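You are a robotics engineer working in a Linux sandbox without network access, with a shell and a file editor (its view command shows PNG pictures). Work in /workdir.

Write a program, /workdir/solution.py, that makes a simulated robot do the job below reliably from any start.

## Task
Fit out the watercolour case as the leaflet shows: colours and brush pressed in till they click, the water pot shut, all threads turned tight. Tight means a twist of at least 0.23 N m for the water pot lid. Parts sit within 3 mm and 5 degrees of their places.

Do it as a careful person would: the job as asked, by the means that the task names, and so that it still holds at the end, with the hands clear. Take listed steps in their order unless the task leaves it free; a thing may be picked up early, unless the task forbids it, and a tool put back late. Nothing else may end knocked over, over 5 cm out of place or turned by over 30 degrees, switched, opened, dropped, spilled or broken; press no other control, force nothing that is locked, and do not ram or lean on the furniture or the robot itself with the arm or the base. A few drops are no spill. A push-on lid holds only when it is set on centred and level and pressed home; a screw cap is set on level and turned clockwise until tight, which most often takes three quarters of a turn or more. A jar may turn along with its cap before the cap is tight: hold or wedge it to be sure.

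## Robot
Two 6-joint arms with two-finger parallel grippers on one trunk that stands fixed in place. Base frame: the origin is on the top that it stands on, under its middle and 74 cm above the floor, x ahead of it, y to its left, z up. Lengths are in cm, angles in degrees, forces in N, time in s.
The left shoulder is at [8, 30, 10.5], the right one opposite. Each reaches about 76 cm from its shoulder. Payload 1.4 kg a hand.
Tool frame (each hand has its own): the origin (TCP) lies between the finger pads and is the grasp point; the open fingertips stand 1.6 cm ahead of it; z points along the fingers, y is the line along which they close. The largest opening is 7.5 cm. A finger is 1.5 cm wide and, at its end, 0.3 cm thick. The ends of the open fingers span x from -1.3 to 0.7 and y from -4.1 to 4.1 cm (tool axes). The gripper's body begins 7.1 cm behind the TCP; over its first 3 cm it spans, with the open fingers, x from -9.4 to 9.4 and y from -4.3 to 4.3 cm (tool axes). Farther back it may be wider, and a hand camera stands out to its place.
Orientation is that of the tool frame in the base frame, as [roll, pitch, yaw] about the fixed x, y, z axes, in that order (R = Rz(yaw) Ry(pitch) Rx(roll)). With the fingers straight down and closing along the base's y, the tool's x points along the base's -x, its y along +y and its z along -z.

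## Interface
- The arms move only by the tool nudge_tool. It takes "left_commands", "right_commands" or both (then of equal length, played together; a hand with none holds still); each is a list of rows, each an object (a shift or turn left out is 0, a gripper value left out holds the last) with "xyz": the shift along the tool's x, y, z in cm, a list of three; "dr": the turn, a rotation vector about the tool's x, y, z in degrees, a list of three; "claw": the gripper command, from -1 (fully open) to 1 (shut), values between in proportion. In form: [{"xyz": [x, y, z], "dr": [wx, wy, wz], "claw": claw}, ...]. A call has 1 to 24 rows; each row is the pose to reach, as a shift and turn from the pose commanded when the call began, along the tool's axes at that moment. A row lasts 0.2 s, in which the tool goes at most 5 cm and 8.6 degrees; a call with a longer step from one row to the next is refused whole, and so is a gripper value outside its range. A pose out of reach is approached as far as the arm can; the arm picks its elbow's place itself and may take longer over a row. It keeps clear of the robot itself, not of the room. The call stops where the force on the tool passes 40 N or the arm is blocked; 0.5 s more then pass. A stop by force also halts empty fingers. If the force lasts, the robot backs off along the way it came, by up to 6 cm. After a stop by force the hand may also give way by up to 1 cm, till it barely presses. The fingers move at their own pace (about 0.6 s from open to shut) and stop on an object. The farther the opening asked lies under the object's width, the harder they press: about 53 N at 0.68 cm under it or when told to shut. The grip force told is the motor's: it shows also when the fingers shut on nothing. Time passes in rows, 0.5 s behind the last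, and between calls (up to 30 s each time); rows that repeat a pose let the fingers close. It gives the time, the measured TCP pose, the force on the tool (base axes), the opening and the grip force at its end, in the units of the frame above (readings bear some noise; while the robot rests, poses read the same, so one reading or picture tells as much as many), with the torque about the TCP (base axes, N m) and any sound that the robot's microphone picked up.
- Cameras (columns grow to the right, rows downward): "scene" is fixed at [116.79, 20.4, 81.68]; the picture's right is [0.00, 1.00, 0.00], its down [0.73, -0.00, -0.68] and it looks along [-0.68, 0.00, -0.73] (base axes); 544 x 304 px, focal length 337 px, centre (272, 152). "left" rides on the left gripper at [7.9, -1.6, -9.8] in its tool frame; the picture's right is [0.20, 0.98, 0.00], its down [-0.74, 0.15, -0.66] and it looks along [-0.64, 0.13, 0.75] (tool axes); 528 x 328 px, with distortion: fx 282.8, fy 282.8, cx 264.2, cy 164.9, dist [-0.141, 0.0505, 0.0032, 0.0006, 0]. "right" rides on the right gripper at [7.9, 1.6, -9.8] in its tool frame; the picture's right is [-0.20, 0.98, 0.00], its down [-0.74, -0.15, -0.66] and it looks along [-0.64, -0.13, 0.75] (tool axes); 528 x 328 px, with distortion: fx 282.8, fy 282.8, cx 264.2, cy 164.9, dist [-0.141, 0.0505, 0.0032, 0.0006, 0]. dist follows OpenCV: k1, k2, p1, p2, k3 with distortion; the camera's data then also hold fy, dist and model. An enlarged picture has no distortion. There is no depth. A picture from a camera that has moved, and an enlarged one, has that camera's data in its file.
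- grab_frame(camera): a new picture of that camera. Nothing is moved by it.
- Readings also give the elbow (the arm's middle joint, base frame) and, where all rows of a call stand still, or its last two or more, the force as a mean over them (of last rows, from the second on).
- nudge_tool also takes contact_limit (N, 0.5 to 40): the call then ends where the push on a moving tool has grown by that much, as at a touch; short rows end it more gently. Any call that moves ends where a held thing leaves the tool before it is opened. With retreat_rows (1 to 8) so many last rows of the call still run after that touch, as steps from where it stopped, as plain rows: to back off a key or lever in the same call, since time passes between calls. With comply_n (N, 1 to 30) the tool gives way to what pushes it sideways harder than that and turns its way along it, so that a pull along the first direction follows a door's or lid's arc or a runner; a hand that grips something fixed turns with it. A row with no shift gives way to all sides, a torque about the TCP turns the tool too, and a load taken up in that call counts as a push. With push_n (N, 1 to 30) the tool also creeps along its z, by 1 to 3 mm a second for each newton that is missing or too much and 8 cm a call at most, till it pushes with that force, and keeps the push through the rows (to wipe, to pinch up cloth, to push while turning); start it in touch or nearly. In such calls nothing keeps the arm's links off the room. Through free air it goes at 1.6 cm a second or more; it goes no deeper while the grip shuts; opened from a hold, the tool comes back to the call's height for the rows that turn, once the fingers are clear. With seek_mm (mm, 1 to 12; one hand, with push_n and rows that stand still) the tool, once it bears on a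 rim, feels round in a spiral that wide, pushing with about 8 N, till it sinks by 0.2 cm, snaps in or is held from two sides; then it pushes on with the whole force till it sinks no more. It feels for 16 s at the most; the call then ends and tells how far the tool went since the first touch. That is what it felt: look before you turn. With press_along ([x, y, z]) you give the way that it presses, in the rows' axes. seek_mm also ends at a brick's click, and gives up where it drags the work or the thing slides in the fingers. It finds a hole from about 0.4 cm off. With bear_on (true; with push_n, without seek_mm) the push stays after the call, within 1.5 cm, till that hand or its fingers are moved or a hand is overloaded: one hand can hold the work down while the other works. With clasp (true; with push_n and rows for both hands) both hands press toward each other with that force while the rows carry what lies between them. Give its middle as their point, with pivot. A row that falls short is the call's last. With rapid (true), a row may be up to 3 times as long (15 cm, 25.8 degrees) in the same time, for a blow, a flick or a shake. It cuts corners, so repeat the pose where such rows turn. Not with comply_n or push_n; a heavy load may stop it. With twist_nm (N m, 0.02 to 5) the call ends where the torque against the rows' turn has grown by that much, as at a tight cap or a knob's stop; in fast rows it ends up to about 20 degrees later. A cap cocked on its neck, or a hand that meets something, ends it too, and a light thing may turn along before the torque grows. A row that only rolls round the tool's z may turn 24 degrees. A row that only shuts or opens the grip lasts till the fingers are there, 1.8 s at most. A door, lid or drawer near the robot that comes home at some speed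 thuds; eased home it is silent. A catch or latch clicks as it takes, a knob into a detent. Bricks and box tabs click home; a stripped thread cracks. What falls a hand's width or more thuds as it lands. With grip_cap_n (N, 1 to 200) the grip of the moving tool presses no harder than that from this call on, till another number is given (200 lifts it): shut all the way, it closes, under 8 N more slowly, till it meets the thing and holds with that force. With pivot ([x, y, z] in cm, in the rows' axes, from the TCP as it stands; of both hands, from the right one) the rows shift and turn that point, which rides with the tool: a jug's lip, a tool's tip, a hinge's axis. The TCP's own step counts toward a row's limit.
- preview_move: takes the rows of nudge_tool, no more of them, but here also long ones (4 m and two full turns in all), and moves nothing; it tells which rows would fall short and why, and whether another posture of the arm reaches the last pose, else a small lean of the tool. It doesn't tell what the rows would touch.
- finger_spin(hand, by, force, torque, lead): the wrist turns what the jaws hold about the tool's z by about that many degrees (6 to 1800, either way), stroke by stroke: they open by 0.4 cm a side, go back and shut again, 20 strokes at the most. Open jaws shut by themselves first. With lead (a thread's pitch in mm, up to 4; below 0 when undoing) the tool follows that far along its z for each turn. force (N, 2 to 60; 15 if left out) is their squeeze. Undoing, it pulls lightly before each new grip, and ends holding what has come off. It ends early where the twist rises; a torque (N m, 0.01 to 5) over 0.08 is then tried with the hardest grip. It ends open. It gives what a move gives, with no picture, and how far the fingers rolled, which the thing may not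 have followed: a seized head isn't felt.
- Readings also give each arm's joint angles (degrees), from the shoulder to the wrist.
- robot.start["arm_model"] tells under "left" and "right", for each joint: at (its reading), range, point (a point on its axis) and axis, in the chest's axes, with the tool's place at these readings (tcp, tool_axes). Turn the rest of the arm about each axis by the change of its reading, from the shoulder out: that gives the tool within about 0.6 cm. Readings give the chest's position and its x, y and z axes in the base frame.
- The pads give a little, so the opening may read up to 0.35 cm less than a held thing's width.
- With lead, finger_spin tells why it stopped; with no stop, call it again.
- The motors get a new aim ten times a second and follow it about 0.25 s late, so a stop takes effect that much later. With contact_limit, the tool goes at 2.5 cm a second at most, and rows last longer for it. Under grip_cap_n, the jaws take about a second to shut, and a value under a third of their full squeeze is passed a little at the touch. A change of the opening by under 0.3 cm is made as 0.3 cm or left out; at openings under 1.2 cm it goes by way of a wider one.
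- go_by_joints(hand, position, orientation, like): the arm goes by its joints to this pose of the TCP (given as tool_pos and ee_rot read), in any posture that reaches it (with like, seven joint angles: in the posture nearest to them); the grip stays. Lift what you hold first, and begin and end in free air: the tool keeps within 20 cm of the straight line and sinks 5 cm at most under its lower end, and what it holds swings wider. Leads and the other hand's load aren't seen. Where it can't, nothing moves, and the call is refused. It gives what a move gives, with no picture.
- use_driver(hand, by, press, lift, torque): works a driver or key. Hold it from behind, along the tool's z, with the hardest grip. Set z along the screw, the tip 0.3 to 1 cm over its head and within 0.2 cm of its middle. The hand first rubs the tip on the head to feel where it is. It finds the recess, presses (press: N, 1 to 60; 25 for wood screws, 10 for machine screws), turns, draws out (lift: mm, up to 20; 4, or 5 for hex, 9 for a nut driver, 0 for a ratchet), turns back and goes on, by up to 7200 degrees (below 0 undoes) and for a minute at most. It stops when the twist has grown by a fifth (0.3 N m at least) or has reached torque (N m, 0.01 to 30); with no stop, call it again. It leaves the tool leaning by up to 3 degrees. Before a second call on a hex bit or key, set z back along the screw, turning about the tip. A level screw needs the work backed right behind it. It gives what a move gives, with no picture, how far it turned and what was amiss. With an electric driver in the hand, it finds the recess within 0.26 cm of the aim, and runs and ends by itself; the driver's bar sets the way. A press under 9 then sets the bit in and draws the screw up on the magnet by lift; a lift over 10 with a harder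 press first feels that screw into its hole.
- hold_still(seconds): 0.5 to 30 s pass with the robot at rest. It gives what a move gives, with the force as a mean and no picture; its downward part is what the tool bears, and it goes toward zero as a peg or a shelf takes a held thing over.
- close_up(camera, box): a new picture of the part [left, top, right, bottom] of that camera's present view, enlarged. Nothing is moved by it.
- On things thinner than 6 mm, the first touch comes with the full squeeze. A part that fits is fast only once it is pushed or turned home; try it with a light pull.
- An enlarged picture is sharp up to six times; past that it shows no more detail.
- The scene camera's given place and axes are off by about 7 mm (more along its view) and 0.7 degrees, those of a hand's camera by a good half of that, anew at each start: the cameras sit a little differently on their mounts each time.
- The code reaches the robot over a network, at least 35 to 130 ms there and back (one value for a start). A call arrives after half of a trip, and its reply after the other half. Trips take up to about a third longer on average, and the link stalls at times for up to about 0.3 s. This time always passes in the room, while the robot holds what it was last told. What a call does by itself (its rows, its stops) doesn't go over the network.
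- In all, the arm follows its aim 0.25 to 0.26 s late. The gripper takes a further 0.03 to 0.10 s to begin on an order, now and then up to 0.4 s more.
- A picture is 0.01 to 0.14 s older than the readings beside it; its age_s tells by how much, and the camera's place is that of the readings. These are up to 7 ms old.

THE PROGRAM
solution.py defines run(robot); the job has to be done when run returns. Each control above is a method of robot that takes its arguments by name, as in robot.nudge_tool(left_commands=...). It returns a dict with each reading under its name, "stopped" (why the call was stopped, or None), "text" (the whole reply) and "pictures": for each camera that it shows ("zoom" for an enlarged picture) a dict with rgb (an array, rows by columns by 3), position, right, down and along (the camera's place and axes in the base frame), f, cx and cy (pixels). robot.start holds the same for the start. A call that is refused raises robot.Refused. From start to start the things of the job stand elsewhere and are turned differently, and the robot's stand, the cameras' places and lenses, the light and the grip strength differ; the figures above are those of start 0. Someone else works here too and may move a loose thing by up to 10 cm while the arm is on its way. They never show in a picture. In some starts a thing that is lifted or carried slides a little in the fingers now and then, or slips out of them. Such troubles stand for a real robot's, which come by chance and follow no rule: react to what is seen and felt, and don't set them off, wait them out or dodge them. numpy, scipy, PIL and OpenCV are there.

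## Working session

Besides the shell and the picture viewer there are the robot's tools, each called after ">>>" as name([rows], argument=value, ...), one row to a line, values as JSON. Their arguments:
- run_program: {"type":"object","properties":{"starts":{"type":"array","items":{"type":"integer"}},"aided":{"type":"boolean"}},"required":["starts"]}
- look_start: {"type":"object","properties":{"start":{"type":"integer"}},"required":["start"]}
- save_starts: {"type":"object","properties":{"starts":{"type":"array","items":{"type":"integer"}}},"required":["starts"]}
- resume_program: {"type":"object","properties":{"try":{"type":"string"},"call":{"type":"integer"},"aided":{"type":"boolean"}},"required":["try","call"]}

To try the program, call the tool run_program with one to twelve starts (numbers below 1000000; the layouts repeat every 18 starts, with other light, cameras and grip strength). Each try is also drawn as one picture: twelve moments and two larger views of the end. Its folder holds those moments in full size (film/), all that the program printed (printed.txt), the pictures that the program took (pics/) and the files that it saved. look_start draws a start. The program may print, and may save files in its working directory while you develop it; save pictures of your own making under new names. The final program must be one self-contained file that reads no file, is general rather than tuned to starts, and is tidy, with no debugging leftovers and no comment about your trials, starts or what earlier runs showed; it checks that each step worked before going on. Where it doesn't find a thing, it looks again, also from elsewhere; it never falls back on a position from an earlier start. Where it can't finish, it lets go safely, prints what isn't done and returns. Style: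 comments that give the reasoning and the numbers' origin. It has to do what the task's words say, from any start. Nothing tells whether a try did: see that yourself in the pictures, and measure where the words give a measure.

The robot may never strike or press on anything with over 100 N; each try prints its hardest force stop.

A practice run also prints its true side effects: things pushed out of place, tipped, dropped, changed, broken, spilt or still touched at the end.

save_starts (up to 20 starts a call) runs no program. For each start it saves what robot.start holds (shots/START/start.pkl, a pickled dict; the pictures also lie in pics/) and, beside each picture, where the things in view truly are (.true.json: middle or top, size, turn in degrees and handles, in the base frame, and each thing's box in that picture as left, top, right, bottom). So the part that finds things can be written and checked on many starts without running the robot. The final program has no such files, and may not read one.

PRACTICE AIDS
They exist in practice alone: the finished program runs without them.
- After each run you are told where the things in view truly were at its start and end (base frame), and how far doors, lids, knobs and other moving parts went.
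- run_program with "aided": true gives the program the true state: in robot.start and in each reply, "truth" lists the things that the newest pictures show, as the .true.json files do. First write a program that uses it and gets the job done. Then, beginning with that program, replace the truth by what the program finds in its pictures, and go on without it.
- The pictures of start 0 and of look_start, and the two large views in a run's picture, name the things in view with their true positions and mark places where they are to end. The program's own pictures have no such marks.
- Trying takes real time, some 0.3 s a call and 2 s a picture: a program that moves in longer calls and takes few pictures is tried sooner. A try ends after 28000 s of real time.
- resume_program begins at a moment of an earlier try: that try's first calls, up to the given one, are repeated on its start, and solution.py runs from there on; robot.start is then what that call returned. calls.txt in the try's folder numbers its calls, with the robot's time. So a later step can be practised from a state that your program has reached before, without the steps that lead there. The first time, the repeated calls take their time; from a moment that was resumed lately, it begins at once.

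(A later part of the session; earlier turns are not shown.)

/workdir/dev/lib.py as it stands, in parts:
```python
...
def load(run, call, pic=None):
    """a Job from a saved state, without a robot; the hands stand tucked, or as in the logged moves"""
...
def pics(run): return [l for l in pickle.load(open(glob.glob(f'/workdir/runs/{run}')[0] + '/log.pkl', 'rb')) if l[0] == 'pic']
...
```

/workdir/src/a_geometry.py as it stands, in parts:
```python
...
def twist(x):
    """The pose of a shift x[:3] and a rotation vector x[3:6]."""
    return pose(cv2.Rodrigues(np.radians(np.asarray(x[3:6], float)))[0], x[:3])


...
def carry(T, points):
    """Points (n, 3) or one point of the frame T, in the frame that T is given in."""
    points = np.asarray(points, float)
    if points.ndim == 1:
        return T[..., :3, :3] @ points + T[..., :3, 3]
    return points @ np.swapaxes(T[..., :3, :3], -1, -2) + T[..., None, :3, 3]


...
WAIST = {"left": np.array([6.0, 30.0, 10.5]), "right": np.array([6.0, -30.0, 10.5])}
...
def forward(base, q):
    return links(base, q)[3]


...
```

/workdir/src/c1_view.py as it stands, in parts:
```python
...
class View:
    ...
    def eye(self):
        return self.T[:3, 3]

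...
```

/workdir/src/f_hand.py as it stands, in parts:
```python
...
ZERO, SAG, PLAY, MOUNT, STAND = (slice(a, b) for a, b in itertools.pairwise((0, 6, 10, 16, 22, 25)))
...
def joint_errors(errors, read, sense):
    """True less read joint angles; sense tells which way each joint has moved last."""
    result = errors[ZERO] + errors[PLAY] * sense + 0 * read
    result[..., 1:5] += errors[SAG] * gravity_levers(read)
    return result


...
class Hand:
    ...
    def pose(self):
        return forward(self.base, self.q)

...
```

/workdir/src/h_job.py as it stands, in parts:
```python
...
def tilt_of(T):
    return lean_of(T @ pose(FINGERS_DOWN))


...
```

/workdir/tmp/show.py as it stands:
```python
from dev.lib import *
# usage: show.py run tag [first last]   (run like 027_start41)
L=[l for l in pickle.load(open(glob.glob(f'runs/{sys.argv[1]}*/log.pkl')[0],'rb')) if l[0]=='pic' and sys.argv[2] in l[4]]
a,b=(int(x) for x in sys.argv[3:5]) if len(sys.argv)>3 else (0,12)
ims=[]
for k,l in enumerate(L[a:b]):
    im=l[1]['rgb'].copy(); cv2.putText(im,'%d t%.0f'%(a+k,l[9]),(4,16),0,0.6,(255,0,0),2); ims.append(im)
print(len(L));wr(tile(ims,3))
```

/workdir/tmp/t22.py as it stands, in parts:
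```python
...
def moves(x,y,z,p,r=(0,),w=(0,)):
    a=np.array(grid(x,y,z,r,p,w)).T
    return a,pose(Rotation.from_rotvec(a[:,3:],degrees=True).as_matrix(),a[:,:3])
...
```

View /workdir/tmp/a.png

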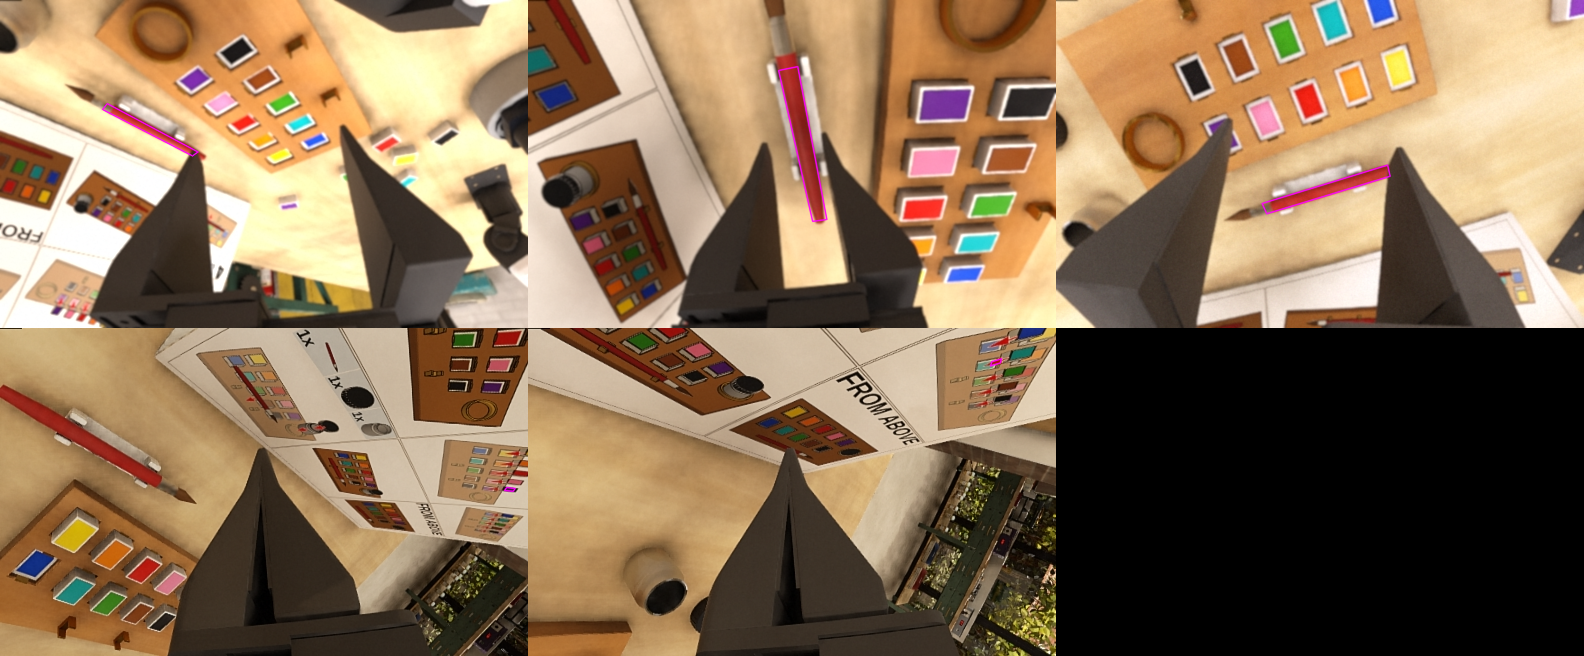

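```bash
cd /workdir && ./py tmp/show.py 027_start40 blue 0 12; cat > tmp/d10.py <<'E'
from dev.lib import *
M=pickle.load(open('runs/027_start40/moves.pkl','rb')); w=load('027_start40',407); h=w.hand
from dev.lib import pose
base=pose(p=WAIST['right'])@twist([0,0,*h.errors[STAND],0])
for m in M:
    if 440<m['t']<503: q=m['read']+joint_errors(h.errors,m['read'],m['sense']); T=forward(base,q); print('%.1f'%m['t'],m['by'],m['read'],'miss',m['miss'],'tip',carry(T,[0,0,1.45]),'tilt %.0f'%tilt_of(T))
for l in pics('027_start40'):
    if l[4]=='blue' and l[9]<515: print(l[9],l[5].get('blue',np.eye(4))[:2,3],[(t['centre'],t['yaw'],t['tilt']) for t in l[10] if 'block' in t['name'] and t['centre'][1]<-52])
E
PYTHONPATH=. python3 tmp/d10.py
```

```text
111Traceback (most recent call last):
  File "/workdir/tmp/d10.py", line 1, in <module>
    from dev.lib import *
  File "/workdir/dev/lib.py", line 2, in <module>
    exec(''.join(open(f).read() for f in sorted(glob.glob('/workdir/src/*.py'))))
    ~~~~^^^^^^^^^^^^^^^^^^^^^^^^^^^^^^^^^^^^^^^^^^^^^^^^^^^^^^^^^^^^^^^^^^^^^^^^^
  File "<string>", line 4, in <module>
ModuleNotFoundError: No module named 'cv2'
```

View /workdir/tmp/a.png

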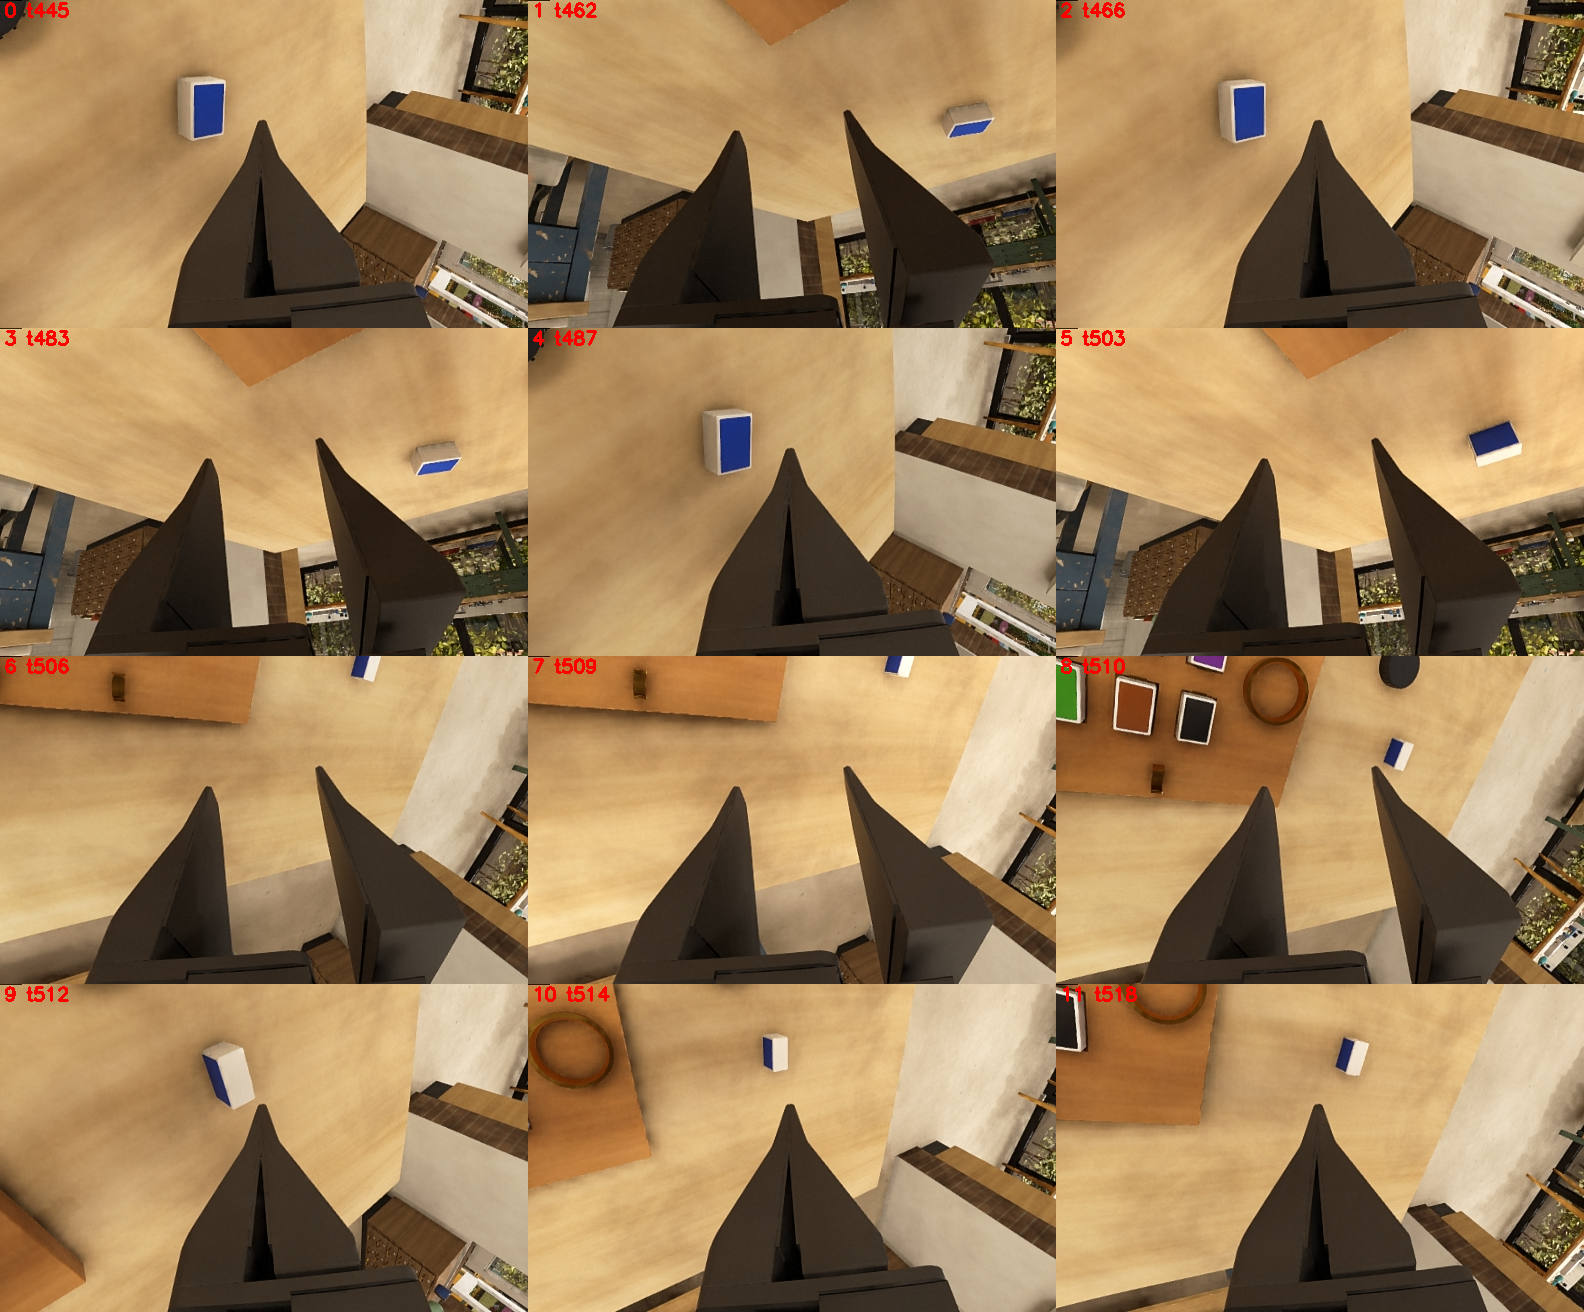

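```bash
cd /workdir && ls && wc -l src/*.py && cat mk py && cat src/a_geometry.py src/b_things.py
```

```text
__pycache__
dev
mk
pics
py
runs
shots
solution.py
src
start0
tmp
   164 src/a_geometry.py
    68 src/b_things.py
   122 src/c1_view.py
   315 src/c2_find.py
    49 src/c3_held.py
   142 src/e_plan.py
   262 src/f_hand.py
   284 src/g_world.py
   248 src/h_job.py
   319 src/i_job.py
  1973 total
#!/bin/sh
cd /workdir; cat src/*.py "$@" > solution.py; python3 -m pyflakes solution.py 2>/dev/null; python3 -m py_compile solution.py
#!/bin/bash
rm -f /workdir/tmp/a.png
PYTHONPATH=/workdir:$PYTHONPATH exec python3 "$@"
import contextlib
import itertools

import cv2
import numpy as np
from scipy.ndimage import gaussian_filter1d, map_coordinates
from scipy.optimize import least_squares, linear_sum_assignment
from scipy.spatial.transform import Rotation

# ======================================================================================
# Geometry. Lengths are in cm, angles in degrees; a pose is a 4x4 matrix, and most of the
# helpers also take stacks of them.
# ======================================================================================

inv, norm = np.linalg.inv, np.linalg.norm
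UP = np.array([0.0, 0.0, 1.0])


class Trouble(Exception):
    """A step did not work; the message says which."""


def rot(axis, angle):
    """Rotation about the x, y or z axis (0, 1, 2)."""
    c, s = np.cos(np.radians(angle)), np.sin(np.radians(angle))
    i, j = (axis + 1) % 3, (axis + 2) % 3
    R = np.zeros(np.shape(angle) + (3, 3))
    R[..., axis, axis] = 1
    R[..., i, i], R[..., j, j], R[..., j, i], R[..., i, j] = c, c, s, -s
    return R


def pose(R=np.eye(3), p=(0, 0, 0)):
    T = np.zeros(np.broadcast_shapes(np.shape(R)[:-2], np.shape(p)[:-1]) + (4, 4))
    T[..., :3, :3], T[..., :3, 3], T[..., 3, 3] = R, p, 1
    return T


def level(x, y, z=0.0, yaw=0.0):
    """An upright pose."""
    return pose(rot(2, yaw), np.stack(np.broadcast_arrays(x, y, z), -1))


def twist(x):
    """The pose of a shift x[:3] and a rotation vector x[3:6]."""
    return pose(cv2.Rodrigues(np.radians(np.asarray(x[3:6], float)))[0], x[:3])


def untwist(T):
    return np.concatenate([T[..., :3, 3], Rotation.from_matrix(T[..., :3, :3]).as_rotvec(degrees=True)], -1)


def carry(T, points):
    """Points (n, 3) or one point of the frame T, in the frame that T is given in."""
    points = np.asarray(points, float)
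    if points.ndim == 1:
        return T[..., :3, :3] @ points + T[..., :3, 3]
    return points @ np.swapaxes(T[..., :3, :3], -1, -2) + T[..., None, :3, 3]


def shifted(T, by):
    return pose(T[..., :3, :3], T[..., :3, 3] + by)


def between(A, B, parts):
    """Poses at these parts of the straight way from A to B."""
    turn = Rotation.from_matrix(B[:3, :3] @ A[:3, :3].T).as_rotvec()
    parts = np.asarray(parts, float)[:, None]
    return pose(Rotation.from_rotvec(turn * parts).as_matrix() @ A[:3, :3],
                A[:3, 3] + (B[:3, 3] - A[:3, 3]) * parts)


def bearing(v):
    return np.degrees(np.arctan2(v[..., 1], v[..., 0]))


def yaw_of(T):
    return bearing(T[..., :3, 0])


def upright(T):
    """The pose on the table under T."""
    return level(*T[:2, 3], 0, yaw_of(T))


def lean_of(T):
    return np.degrees(np.arccos(np.clip(T[..., 2, 2], -1, 1)))


def wrap(angle, period=360):
    return (angle + period / 2) % period - period / 2


def heading(angle):
    return rot(2, angle)[..., 0]


def grid(*axes):
    """All combinations of the values, as one flat array for each axis."""
    return [a.ravel() for a in np.meshgrid(*(np.asarray(a, float) for a in axes), indexing="ij")]


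# The arm's links and joint ranges, as robot.start["arm_model"] gives them. The six joints are
# counted so that both arms share one model: waist, shoulder, elbow, wrist pitch, yaw and roll.
MIRROR = {"left": -1, "right": 1}
WAIST = {"left": np.array([6.0, 30.0, 10.5]), "right": np.array([6.0, -30.0, 10.5])}
SHOULDER, UPPER_ARM, FOREARM = np.array([2.0, 0, 0]), 26.4, np.array([24.5, 0, 6.0])
WRIST_LINK, WRIST_TO_TCP = np.array([0, 0, -7.4]), np.array([4.4, 0, 16.625])
LOWEST = np.array([-148, -88, 13.8, -88, -88, -118])  # at 13.8 the elbow is straight
HIGHEST = np.array([148, 118, 175, 88, 88, 118])
FINGERS_DOWN = np.diag([-1.0, 1.0, -1.0])


def tool(point, azimuth, tilt=0.0, roll=0.0):
    """A tool pose: the fingers lean by tilt toward azimuth. At roll 0 they close along a level
    line and the camera rides on the side away from azimuth."""
    return pose(rot(2, azimuth) @ rot(1, -np.asarray(tilt)) @ FINGERS_DOWN @ rot(2, roll), point)


def links(base, q):
    """Shoulder, elbow and wrist points and the tool pose, for an arm with its waist at base."""
    q = np.moveaxis(np.asarray(q, float), -1, 0)
    waist = base[:3, :3] @ rot(2, q[0])
    shoulder = base[:3, 3] + waist @ SHOULDER
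    elbow = shoulder + waist @ rot(1, q[1]) @ (UP * UPPER_ARM)
    wrist = elbow + waist @ rot(1, q[1] + q[2] - 90) @ FOREARM
    pitched = waist @ rot(1, q[1] + q[2] + q[3] - 180)
    R = pitched @ rot(0, -q[4]) @ FINGERS_DOWN @ rot(2, q[5])
    return shoulder, elbow, wrist, pose(R, wrist + pitched @ WRIST_LINK + R @ WRIST_TO_TCP)


def forward(base, q):
    return links(base, q)[3]


def inverse(base, T):
    """The joint angles for a tool pose, elbow up; NaN where the arm is too short."""
    T = inv(base) @ T
    R = T[..., :3, :3]
    w = T[..., :3, 3] - R @ WRIST_TO_TCP
    waist = bearing(w)
    B = rot(2, -waist) @ R @ FINGERS_DOWN
    pitch = np.degrees(np.arctan2(B[..., 0, 2], B[..., 2, 2]))
    yaw = np.degrees(np.arcsin(np.clip(B[..., 1, 2], -1, 1)))
    roll = -np.degrees(np.arctan2(B[..., 1, 0], B[..., 1, 1]))
    w = (rot(2, -waist) @ w[..., None])[..., 0] - SHOULDER - rot(1, pitch) @ WRIST_LINK
    a, b = UPPER_ARM, norm(FOREARM)
    cosine = ((w ** 2).sum(-1) - a * a - b * b) / (2 * a * b)
    bend = np.arccos(np.where(np.abs(cosine) <= 1, cosine, np.nan))
    shoulder = np.degrees(np.arctan2(w[..., 0], w[..., 2])
                          - np.arctan2(b * np.sin(bend), a + b * np.cos(bend)))
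    elbow = np.degrees(bend + np.arctan2(FOREARM[2], FOREARM[0]))
    return np.stack([waist, shoulder, elbow, wrap(pitch + 180 - shoulder - elbow), yaw, roll], -1)


def leeway(q):
    """How far the nearest joint is from the end of its range; negative when out of reach."""
    return np.nan_to_num(np.minimum(q - LOWEST, HIGHEST - q), nan=-99).min(-1)


def jacobian(base, q):
    """The TCP's shift and turn (base axes) for one degree of each joint, a column each."""
    T, moved = forward(base, q), forward(base, q + 0.01 * np.eye(6))
    return untwist(pose(moved[:, :3, :3] @ T[:3, :3].T, moved[:, :3, 3] - T[:3, 3])).T / 0.01


# ======================================================================================
# The things of the job. Sizes are measured in pictures of them. The case's frame lies on the
# table under the middle of its board, with x along its length toward the ring.
# ======================================================================================

COLOURS = ["yellow", "orange", "red", "pink", "purple", "blue", "teal", "green", "brown", "black"]
# The leaflet lists the back row, then the front row, each from the ring's end.
ORDER = COLOURS[4::-1] + COLOURS[:4:-1]
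ROUND = ["lid", "pot", "shut pot"]
LOOSE = COLOURS + ["brush"] + ROUND
BOARD = np.array([27.0, 15.0, 1.6])
WELLS = {name: np.array([-10.9 + 3.9 * (i % 5), 4.4 - 5.2 * (i // 5), 1.2])
         for i, name in enumerate(COLOURS)}
LABEL = np.array([1.73, 2.64])  # the colour on a well's floor
BLOCK = np.array([2.2, 3.2, 1.6])
SNAP = 0.1  # how far a block sinks below the well's floor as it clicks
PAINT = np.array([1.9, 2.9])  # the colour on a block's white top
RING, RING_RADIUS, RING_TOP = np.array([10.1, 2.6, 1.6]), 2.45, 2.7
CLIPS, CLIP_TOP = np.array([[-4.3, -5.6, 0.0], [2.7, -5.6, 0.0]]), 3.0
POT_RADIUS, POT_HEIGHT, MOUTH_RADIUS = 2.0, 4.4, 1.58
LID_RADIUS, LID_HEIGHT = 2.1, 1.4
LID_SET, LID_SHUT = 4.1, 3.65  # the height of its lower rim when set on the pot, and when screwed down
PITCH = 0.32  # how far it sinks in a turn
HEIGHTS = {"lid": LID_HEIGHT, "pot": POT_HEIGHT, "shut pot": LID_SHUT + LID_HEIGHT, "brush": 1.2,
           **dict.fromkeys(COLOURS, BLOCK[2])}
# The brush's frame lies under its axis, halfway between the places that the clips take.
BRUSH_RADIUS, BRUSH_ENDS, HANDLE_END = 0.6, (-8.0, 9.3), 4.5
BRUSH_SEAT, REST_HEIGHT = np.array([-0.8, -5.6, 2.07]), 1.2
LEAFLET, LEAFLET_LEAN, LEAFLET_FOOT = np.array([42.0, 30.0]), 28.0, 19.3
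FOOT_PLATE = np.array([7.2, 20.0])  # the dark plate that each arm stands on


def solid(T, centre, half, radius=0.0, margin=0.0):
    """An obstacle: a box in the frame T whose upright edges are rounded by radius."""
    return inv(T @ pose(p=centre)), np.array(half, float), radius, margin


def solids_of(name, T):
    """The obstacles that stand for a thing at the pose T."""
    if name == "case":
        return [solid(T, UP * BOARD[2] / 2, BOARD / 2),
                solid(T, RING, (0, 0, RING_TOP - RING[2]), RING_RADIUS)] + [
                    solid(T, clip, (0.3, 0.85, CLIP_TOP)) for clip in CLIPS]
    if name == "leaflet":
        # It falls over at a touch and is only seen from afar, hence the margin.
        board = T @ pose(rot(0, -LEAFLET_LEAN))
        return [solid(board, UP * LEAFLET[1] / 2, (LEAFLET[0] / 2, 0.2, LEAFLET[1] / 2), 0, 1.5),
                solid(T, (0, LEAFLET_FOOT / 2, 0), (LEAFLET[0] / 2, LEAFLET_FOOT / 2, 0.4))]
    if name in ROUND:
        return [solid(T, UP * HEIGHTS[name] / 2, UP * HEIGHTS[name] / 2, POT_RADIUS if name == "pot" else LID_RADIUS)]
    if name == "brush":
        a, b = BRUSH_ENDS
        return [solid(T, ((a + b) / 2, 0, BRUSH_RADIUS), ((b - a) / 2, BRUSH_RADIUS, BRUSH_RADIUS))]
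    if name == "rest":
        return [solid(T, (0, 0, 0.15), (4.1, 1.2, 0.15))] + [
            solid(T, (x, 0, 0.85), (0.6, 1.2, 0.85)) for x in (-3.5, 3.5)]
    return [solid(T, UP * BLOCK[2] / 2, BLOCK / 2)]


def balls_of(name):
    """Balls (x, y, z, radius) in a thing's frame that stand for it while it is carried."""
    if name == "brush":
        return np.array([[x, 0, BRUSH_RADIUS, BRUSH_RADIUS] for x in np.linspace(*BRUSH_ENDS, 12)])
    if name in ROUND:
        return np.array([[*(1.5 * heading(a))[:2], 0.6, 0.6] for a in range(0, 360, 45)])
    return np.array([[x, y, 0.6, 0.6] for x in (-0.6, 0.6) for y in (-1.1, 0, 1.1)])
```

```bash
cd /workdir && cat src/f_hand.py src/e_plan.py
```

```text
# ======================================================================================
# Moving a hand. The joints stop short of their aim by their friction, and the motors' readings
# are off by some degrees; both are learnt while the program runs.
# ======================================================================================

def plain(values):
    return [float(v) for v in values]


# What sets the true arm apart from its readings, with the likely values and their spreads: each
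# joint's zero, the sag of four joints under gravity, each joint's play, the camera's mount (shift
# and turn), and the stand (height, roll, pitch). The waist's zero only turns the whole map.
ZERO, SAG, PLAY, MOUNT, STAND = (slice(a, b) for a, b in itertools.pairwise((0, 6, 10, 16, 22, 25)))
LIKELY = np.r_[[0] * 6, [0.3] * 4, -0.14, -0.06, -0.02, -0.11, -0.14, -0.1, [0] * 9]
SPREAD = np.r_[0, [2.5] * 5, [0.6] * 4, [0.1] * 6, [0.35] * 3, [0.5] * 3, 0.4, 0.7, 0.7]
HOME = np.array([0.0, 25, 75, 80, 0, 0])  # the posture that the arms start in
STIFFNESS = np.radians([80, 80, 80, 10, 10, 10])  # N m for a degree of each joint, from touches


def gravity_levers(q):
    """The weight's torque on shoulder, elbow, wrist pitch and wrist yaw, scaled to about 1."""
    shoulder, elbow, wrist, T = links(pose(), q)
    hand, out = carry(T, [-4.4, 0, -11]), heading(q[..., 0])
    s, e, w, h = ((p * out).sum(-1) for p in (shoulder, elbow, wrist, hand))
    return np.stack([(h + 0.7 * w + 1.2 * e - 2.9 * s) / 100, (h + 0.7 * w - 1.7 * e) / 50, (h - w) / 12,
                     ((hand - wrist) * np.cross(UP, out)).sum(-1) / 6], -1)


def joint_errors(errors, read, sense):
    """True less read joint angles; sense tells which way each joint has moved last."""
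    result = errors[ZERO] + errors[PLAY] * sense + 0 * read
    result[..., 1:5] += errors[SAG] * gravity_levers(read)
    return result


def true_base(errors, side):
    """Where the arm with these errors has to stand for its TCP to be read right in the home
    posture, as it is on this robot."""
    height, roll, pitch = errors[STAND]
    base = pose(p=WAIST[side]) @ twist([0, 0, height, roll, pitch, 0])
    off = forward(base, HOME + joint_errors(errors, HOME, 0)) - forward(pose(p=WAIST[side]), HOME)
    return shifted(base, -off[:3, 3] * [1, 1, 0])


class Link:
    """The robot's controls. Any reply may bring sounds, and brings the readings of both hands."""

    def __init__(self, robot):
        self.robot, self.start, self.heard, self.hands = robot, robot.start, [], []

    def __getattr__(self, control):
        def call(**arguments):
            try:
                reply = getattr(self.robot, control)(**arguments)
            except self.robot.Refused as refusal:
                raise Trouble(f"the robot refused: {refusal}")
            self.heard += [line for line in reply["text"].splitlines() if line.startswith("heard")]
            for hand in self.hands:
                if hand.side + "_joint angles" in reply:
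                    hand.take(reply)
            return reply
        return call


class Hand:
    def __init__(self, robot, side):
        self.robot, self.side = robot, side
        self.errors, self.nominal = LIKELY.copy(), pose(p=WAIST[side])
        self.frame = np.eye(4)  # from this arm's map to the one in use
        # How far each joint trails its aim when it has moved up, and down.
        self.lag = np.array([[0.45, 1.2, 1.0, 1.35, 1.0, 0.85]] * 2)
        self.aim, self.read, self.sense = None, None, np.zeros(6)
        self.take(robot.start)
        robot.hands.append(self)
        self.mount = inv(self.read_pose) @ View(robot.start["pictures"][side]).T
        self.grip = 1 - self.opening / 3.75

    def take(self, reply):
        """Note the readings of a reply."""
        self.reply, before = reply, self.read
        turn = Rotation.from_euler("xyz", reply[self.side + "_ee_rot"], degrees=True).as_matrix()
        self.read_pose = pose(turn, reply[self.side + "_tool_pos"])
        j, s = reply[self.side + "_joint angles"], MIRROR[self.side]
        self.read = np.array([s * j[0], j[1], j[3], j[4], s * (j[5] - 90), s * j[6]])
        fine = inverse(self.nominal, self.read_pose)  # the pose is told with more digits
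        if np.abs(fine - self.read).max() < 0.2:
            self.read = fine
        if before is not None:
            self.sense = np.clip(self.sense + (self.read - before) / 0.12, -1, 1)
        self.opening = reply[self.side + "_gripper_width"]

    @property
    def base(self):
        return self.frame @ true_base(self.errors, self.side)

    @property
    def q(self):
        """The true joint angles."""
        return self.read + joint_errors(self.errors, self.read, self.sense)

    @property
    def pose(self):
        return forward(self.base, self.q)

    def camera(self, errors, read, sense):
        true = read + joint_errors(errors, read, sense)
        return forward(self.frame @ true_base(errors, self.side), true) @ self.mount @ twist(errors[MOUNT])

    def fit(self, sights, split):
        """The errors with which these sights of the case (readings, senses, its pose in the camera's
        frame) agree best, if it was moved before the one numbered split. Gives the misfit, split,
        the errors, and the case's first and last pose."""
        read, sense, seen = (np.array(column) for column in zip(*sights))
        ends = (self.camera(self.errors, read, sense) @ seen)[[0, -1]]
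        ends, count = level(ends[:, 0, 3], ends[:, 1, 3], 0, yaw_of(ends)), len(LIKELY)

        def unpack(x):
            dx, dy, turn = x[count:].reshape(2, 3).T
            cases = (ends @ level(dx, dy, 0, turn))[(np.arange(len(sights)) >= split).astype(int)]
            return LIKELY + SPREAD * x[:count], cases

        def misses(x):
            errors, cases = unpack(x)
            off = untwist(inv(cases) @ self.camera(errors, read, sense) @ seen)
            return np.r_[x[:count], x[count:] / 100, (off / [0.1, 0.1, 0.1, 0.25, 0.25, 0.25]).ravel()]  # a picture's scatter

        result = least_squares(misses, np.zeros(count + 6), loss="soft_l1")
        errors, cases = unpack(result.x)
        return result.cost + 8 * (split > 0), split, errors, cases[0], cases[-1]

    def look(self):
        """A picture, with the camera's true pose."""
        view = View(self.robot.grab_frame(camera=self.side)["pictures"][self.side])
        view.T = self.camera(self.errors, self.read, self.sense)
        return view

    def anchor(self):
        """Rows count from the commanded pose, which can't be read: set it to a known one."""
        T = self.read_pose
        angles = Rotation.from_matrix(T[:3, :3]).as_euler("xyz", degrees=True)
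        self.robot.go_by_joints(hand=self.side, position=plain(T[:3, 3]), orientation=plain(angles),
                                like=plain(self.reply[self.side + "_joint angles"]))
        self.aim = T

    def command(self, aims, **options):
        """Command the motors to these angles in turn; tells why it stopped, if it did."""
        if self.aim is None:
            self.anchor()
        poses, way = forward(self.nominal, np.clip(aims, LOWEST + 0.3, HIGHEST - 0.3)), []
        for a, b in zip([self.aim, *poses], poses):
            step = untwist(inv(a) @ b)
            count = int(max(norm(step[:3]) / 4.9, norm(step[3:]) / 8.4)) + 1  # a row's limits
            way += list(between(a, b, np.arange(1, count + 1) / count))
        for k in range(0, len(way), 24):
            part = way[k:k + 24]
            rows = [{"xyz": plain(s[:3]), "dr": plain(s[3:]), "claw": float(np.clip(self.grip, -1, 1))}
                    for s in untwist(inv(self.aim) @ np.array(part))]
            stopped = self.robot.nudge_tool(**{self.side + "_commands": rows}, **options)["stopped"]
            self.aim = None if stopped else part[-1]
            if stopped:
                return stopped
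        return None

    @property
    def aims(self):
        """The angles that the motors are commanded to."""
        if self.aim is None:
            self.anchor()
        aims = inverse(self.nominal, self.aim)
        return self.read if np.isnan(aims).any() else aims

    def follow(self, way, pace=1.0, press=0.0, **options):
        """Move through these true postures, each joint led by its lag and its play; with press,
        bear down with that force (N) on the way."""
        way = np.concatenate([self.q[None], np.atleast_2d(way)])
        poses = forward(self.base, way)
        steps = untwist(inv(poses[:-1]) @ poses[1:])
        rows = np.max([norm(steps[:, :3], axis=1) / 3.6, norm(steps[:, 3:], axis=1) / 6.5, np.abs(np.diff(way, axis=0)).max(1) / 8], axis=0)
        # The real joints differ from the model's by the base's shift, most of all at a stretch. If that
        # difference changes by over 0.7 degrees a row, the hand strays from its readings by centimetres.
        drift = np.nan_to_num(np.abs(np.diff(inverse(self.nominal, poses) - way, axis=0)), nan=1.5).max(1)
        rows = np.r_[0, np.cumsum(np.maximum(rows / pace, drift / 0.4) + 1e-6)]
        marks = np.linspace(0, rows[-1], int(rows[-1]) + 2)[1:]
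        at, sense, moved, aims = self.q, self.sense, np.zeros(6, bool), []
        for q in np.stack([np.interp(marks, rows, joint) for joint in way.T], -1):
            moves = np.abs(q - at) > 0.08
            sense, at, moved = np.where(moves, np.sign(q - at), sense), np.where(moves, q, at), moved | moves
            wanted = q - joint_errors(self.errors, q - joint_errors(self.errors, q, sense), sense)
            # A joint that is to stay is aimed at the middle of its friction, where it won't creep.
            aims.append(wanted + np.where(moved, np.where(sense > 0, self.lag[0], -self.lag[1]), (self.lag[0] - self.lag[1]) / 2))
            if press:
                aims[-1] += self.strain(q, -press * UP)
        stopped = self.command(np.array(aims + aims[-1:]), **options)
        self.sense = np.where(moved, sense, self.sense)
        self.miss = np.where(moved, wanted - self.read, 0)
        return stopped

    def learn(self):
        """After a move through free air, take in by how much the joints missed. Near its own body
        and at full stretch the robot departs from the command; that says nothing about friction,
        and the commanded pose is then unknown."""
        if np.abs(self.miss).max() > 1.6:
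            self.aim = None
        elif 35 < self.read[2] < 130:
            miss = 0.5 * np.clip(self.miss, -0.5, 0.5)
            self.lag = np.clip(self.lag + [miss * (self.sense > 0), -miss * (self.sense < 0)], 0.1, 2.5)

    def room(self, Q):
        """How far postures are from the joints' ends, and from an elbow so straight that it is unsteady."""
        real = inverse(self.nominal, forward(self.base, Q))
        return np.minimum(leeway(Q), np.nan_to_num(np.minimum(Q, real)[..., 2]) - 22)

    def reaches(self, poses):
        """Whether the robot would let the tool go through these poses."""
        Q = inverse(self.base, poses)
        aims = forward(self.nominal, Q - joint_errors(self.errors, Q, 0))
        if self.aim is None:
            self.anchor()
        rows = [{"xyz": plain(s[:3]), "dr": plain(s[3:])} for s in untwist(inv(self.aim) @ aims)]
        return "every row is in reach" in self.robot.preview_move(**{self.side + "_commands": rows})["text"]

    def line(self, goal):
        """The postures on the TCP's straight way to a pose."""
        step = untwist(inv(self.pose) @ goal)
        count = int(max(norm(step[:3]), norm(step[3:]) / 3)) + 1
        way = inverse(self.base, between(self.pose, goal, np.arange(1, count + 1) / count))
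        if leeway(way).min() < 0:
            raise Trouble("the way leaves the arm's reach")
        return way

    def move(self, goal, pace=0.5):
        """Go straight to a pose, through free air."""
        if self.follow(self.line(goal), pace):
            raise Trouble("the hand met something: " + self.reply["stopped"])
        self.learn()

    def settle(self, goal, within=0.1):
        """The same, and again until the TCP is that near; tells how near it got."""
        for _ in range(4):
            self.move(goal)
            if norm(self.pose[:3, 3] - goal[:3, 3]) < within:
                break
        return norm(self.pose[:3, 3] - goal[:3, 3])

    def strain(self, q, forces):
        """A joint is a spring: how far past its place it is to be aimed for a force (N, base axes)."""
        return np.degrees(forces @ jacobian(self.base, q)[:3]) / 100 / STIFFNESS

    def bear(self, forces):
        """With the tool on something, exert these forces in turn, over and above the joints' friction."""
        beyond = self.strain(self.q, np.array(forces))
        return self.command(self.read + beyond + np.clip(beyond / 0.3, -1, 1) * self.lag.mean(0))

    def relax(self):
        """Stop pressing."""
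        self.command(self.read + (self.lag[:1] - self.lag[1:]) / 2)

    def set_opening(self, opening, **options):
        self.grip = 1 - opening / 3.75
        self.command([self.aims], **options)


# ======================================================================================
# Keeping clear: the robot keeps its arms off itself, but not off the room.
# ======================================================================================

CAMERA_IN_TOOL = {side: np.array([7.85, 1.6 * sign, -9.75]) for side, sign in MIRROR.items()}
# Balls (x, thickness, z, radius) along the two edges of a finger, from pictures of the hand: it
# is a flat triangle, straight on the camera's side and spreading to x = -9.4 on the other.
FINGER = np.array([[0.45, 0.15, 1.3, 0.2], [0.45, 0.25, 0.3, 0.3], [0.4, 0.35, -0.8, 0.4],
                   [0.3, 0.55, -2.2, 0.6], [0.0, 0.9, -4.0, 1.0], [-0.3, 1.2, -6.0, 1.3],
                   [-0.3, 0.15, 1.3, 0.2], [-0.9, 0.25, 0.3, 0.3], [-1.5, 0.35, -0.8, 0.4],
                   [-2.4, 0.55, -2.2, 0.6], [-4.2, 0.9, -4.0, 1.0], [-6.0, 1.2, -5.8, 1.3],
                   [-8.2, 1.2, -6.5, 1.3]])
RAIL = np.array([[x, y, -8.5, 1.4] for x in (-7.5, -4, -0.5) for y in (-2.9, 2.9)])
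MOTOR = np.array([[-4.4, 0, z, 3.2] for z in (-11, -14, -17, -20)])
# The robot's own fixed parts: the mast between the arms, and each arm's column and foot plate.
MAST = solid(pose(), (0, 0, 10), (0, 0, 10), 5.5)
COLUMNS = {side: [solid(pose(), (*at[:2], 7), (0, 0, 7), 6.0),
                  solid(pose(), (*at[:2], 1), (*FOOT_PLATE / 2, 1))] for side, at in WAIST.items()}


def hand_balls(side, opening):
    """Balls in the tool frame that cover a hand; the twelve at the fingers' ends come first."""
    fingers = np.concatenate([(FINGER + [0, opening / 2, 0, 0]) * [1, s, 1, 1] for s in (1, -1)])
    fingers = fingers[np.argsort(fingers[:, 2] < -1, kind="stable")]
    camera = CAMERA_IN_TOOL[side]
    stalk = [[*(camera + k * (np.array([-2, 0, -13]) - camera)), r]
             for k, r in ((0, 1.6), (0.35, 1.0), (0.65, 1.0))]
    return np.concatenate([fingers, RAIL, MOTOR, stalk])


def arm_balls(base, q, balls):
    """Centres and radii of the hand's balls, then of nine along the arm, in the base frame."""
    shoulder, elbow, wrist, T = links(base, q)
    along = [elbow + k * (wrist - elbow) for k in (1, 0.8, 0.6, 0.4, 0.2, 0)]
    along += [shoulder + k * (elbow - shoulder) for k in (0.8, 0.6, 0.4)]
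    return (np.concatenate([carry(T, balls[:, :3]), np.stack(along, -2)], -2),
            np.r_[balls[:, 3], 4.2, 4, 4, 4.5, 5, 5, 4, 4, 4])


def distance(points, obstacle):
    to_box, half, radius, margin = obstacle
    d = np.abs(carry(to_box, points)) - half
    across = np.hypot(np.maximum(d[..., 0], 0), np.maximum(d[..., 1], 0)) - radius
    across += np.minimum(np.maximum(d[..., 0], d[..., 1]), 0)
    return (np.hypot(np.maximum(across, 0), np.maximum(d[..., 2], 0))
            + np.minimum(np.maximum(across, d[..., 2]), 0) - margin)


class Space:
    """What one arm, with a given opening and load, has to keep clear of."""

    def __init__(self, hand, opening, obstacles, other, load=None):
        self.side, self.base, self.obstacles = hand.side, hand.base, obstacles
        self.other_arm = other and arm_balls(other.base, other.q, hand_balls(other.side, other.opening))
        self.balls = hand_balls(hand.side, opening)
        self.fine = 12  # the balls that do the work, and so may come close
        if load is not None:
            self.balls, self.fine = np.concatenate([load, self.balls]), 12 + len(load)

    def gaps(self, q):
        """For each posture, the clearance of the fingertips with the load, and of the rest."""
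        q = np.atleast_2d(q)
        result = np.full((2, len(q)), -99.0)
        valid = np.flatnonzero(leeway(q) >= 0)
        for part in np.array_split(valid, len(valid) // 500 + 1) if len(valid) else ():
            points, radii = arm_balls(self.base, q[part], self.balls)
            gap = points[..., 2].copy()
            for obstacle in self.obstacles + [MAST]:
                gap = np.minimum(gap, distance(points, obstacle))
            for side, column in COLUMNS.items():
                n = len(self.balls) if side == self.side else len(radii)
                for obstacle in column:
                    gap[:, :n] = np.minimum(gap[:, :n], distance(points[:, :n], obstacle))
            # Its own upper arm is in the way of the hand when the arm is folded.
            n = len(self.balls)
            own = norm(points[:, :n, None] - points[:, None, -3:], axis=-1).min(-1) - 3.5
            gap[:, :n] = np.minimum(gap[:, :n], own)
            if self.other_arm and norm(points[:, ::4, None] - self.other_arm[0][::3], axis=-1).min() < 30:
                centres, sizes = self.other_arm
                gap = np.minimum(gap, (norm(points[:, :, None] - centres, axis=-1) - sizes).min(-1))
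            gap -= radii
            result[:, part] = gap[:, :self.fine].min(1), gap[:, self.fine:].min(1)
        return result

    def gap(self, q):
        return self.gaps(q).min(0)

    def dense(self, corners):
        """A way through these postures, in steps of 3 degrees at the most."""
        way = [corners[0][None]]
        for a, b in zip(corners, corners[1:]):
            way.append(np.linspace(a, b, int(np.abs(b - a).max() / 3) + 2)[1:])
        return np.concatenate(way)

    def route(self, start, goal, margin):
        """A way between two postures that keeps the margin. Where an end of it lies closer to
        something than that, the way has to draw off from there steadily."""
        ends = np.array([start, goal])
        tips, end_gaps = forward(self.base, ends)[:, :3, 3], self.gaps(ends)

        def clear(way):
            away = norm(forward(self.base, way)[:, None, :3, 3] - tips, axis=-1)
            need = (end_gaps[:, None] - 0.3 + 0.15 * away).min(-1)
            return (self.gaps(way) >= np.minimum(need, margin)).all()

        straight = self.dense([start, goal])
        arch = np.sin(np.linspace(0, np.pi, len(straight)))[:, None] ** 0.7 * UP
        for height in (0, 2, 4, 7, 11):
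            way = inverse(self.base, shifted(forward(self.base, straight), height * arch))
            way = straight if height == 0 else self.dense(way) if way[:, 2].min() > min(*ends[:, 2], 45) - 1 else None
            if way is not None and clear(way):
                return way
        # Else two trees of postures grow toward each other. They stay between the waist angles
        # of the ends, give or take 12 degrees, and fold the arm rather than stretch it, since
        # furniture beside the table is not known.
        low = np.maximum(np.minimum(*ends) - [12, 50, 30, 60, 30, 60], LOWEST + 4)
        high = np.minimum(np.maximum(*ends) + [12, 5, 40, 30, 30, 60], HIGHEST - 4)
        rng = np.random.default_rng(0)
        trees, weight = ([[start]], [[goal]]), np.array([1, 1, 1, 0.6, 0.5, 0.3])

        def grow(tree, toward, step):
            branch = tree[norm((np.array([b[-1] for b in tree]) - toward) * weight, axis=1).argmin()]
            move = toward - branch[-1]
            new = branch[-1] + move * min(1, step / max(norm(move * weight), 1e-6))
            if clear(self.dense([branch[-1], new])):
                tree.append(branch + [new])
                return True
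            return False

        for turn in range(1500):
            one, other = trees[turn % 2], trees[1 - turn % 2]
            if grow(one, rng.uniform(low, high), rng.uniform(8, 30)) and grow(other, one[-1][-1], 999):
                corners, way = trees[0][-1] + trees[1][-1][-2::-1], [start]
                while len(corners) > 1:
                    far = next(k for k in range(len(corners) - 1, 0, -1)
                               if k == 1 or clear(self.dense([corners[0], corners[k]])))
                    corners = corners[far:]
                    way.append(corners[0])
                return self.dense(way)
        raise Trouble("no clear way for the arm")
```

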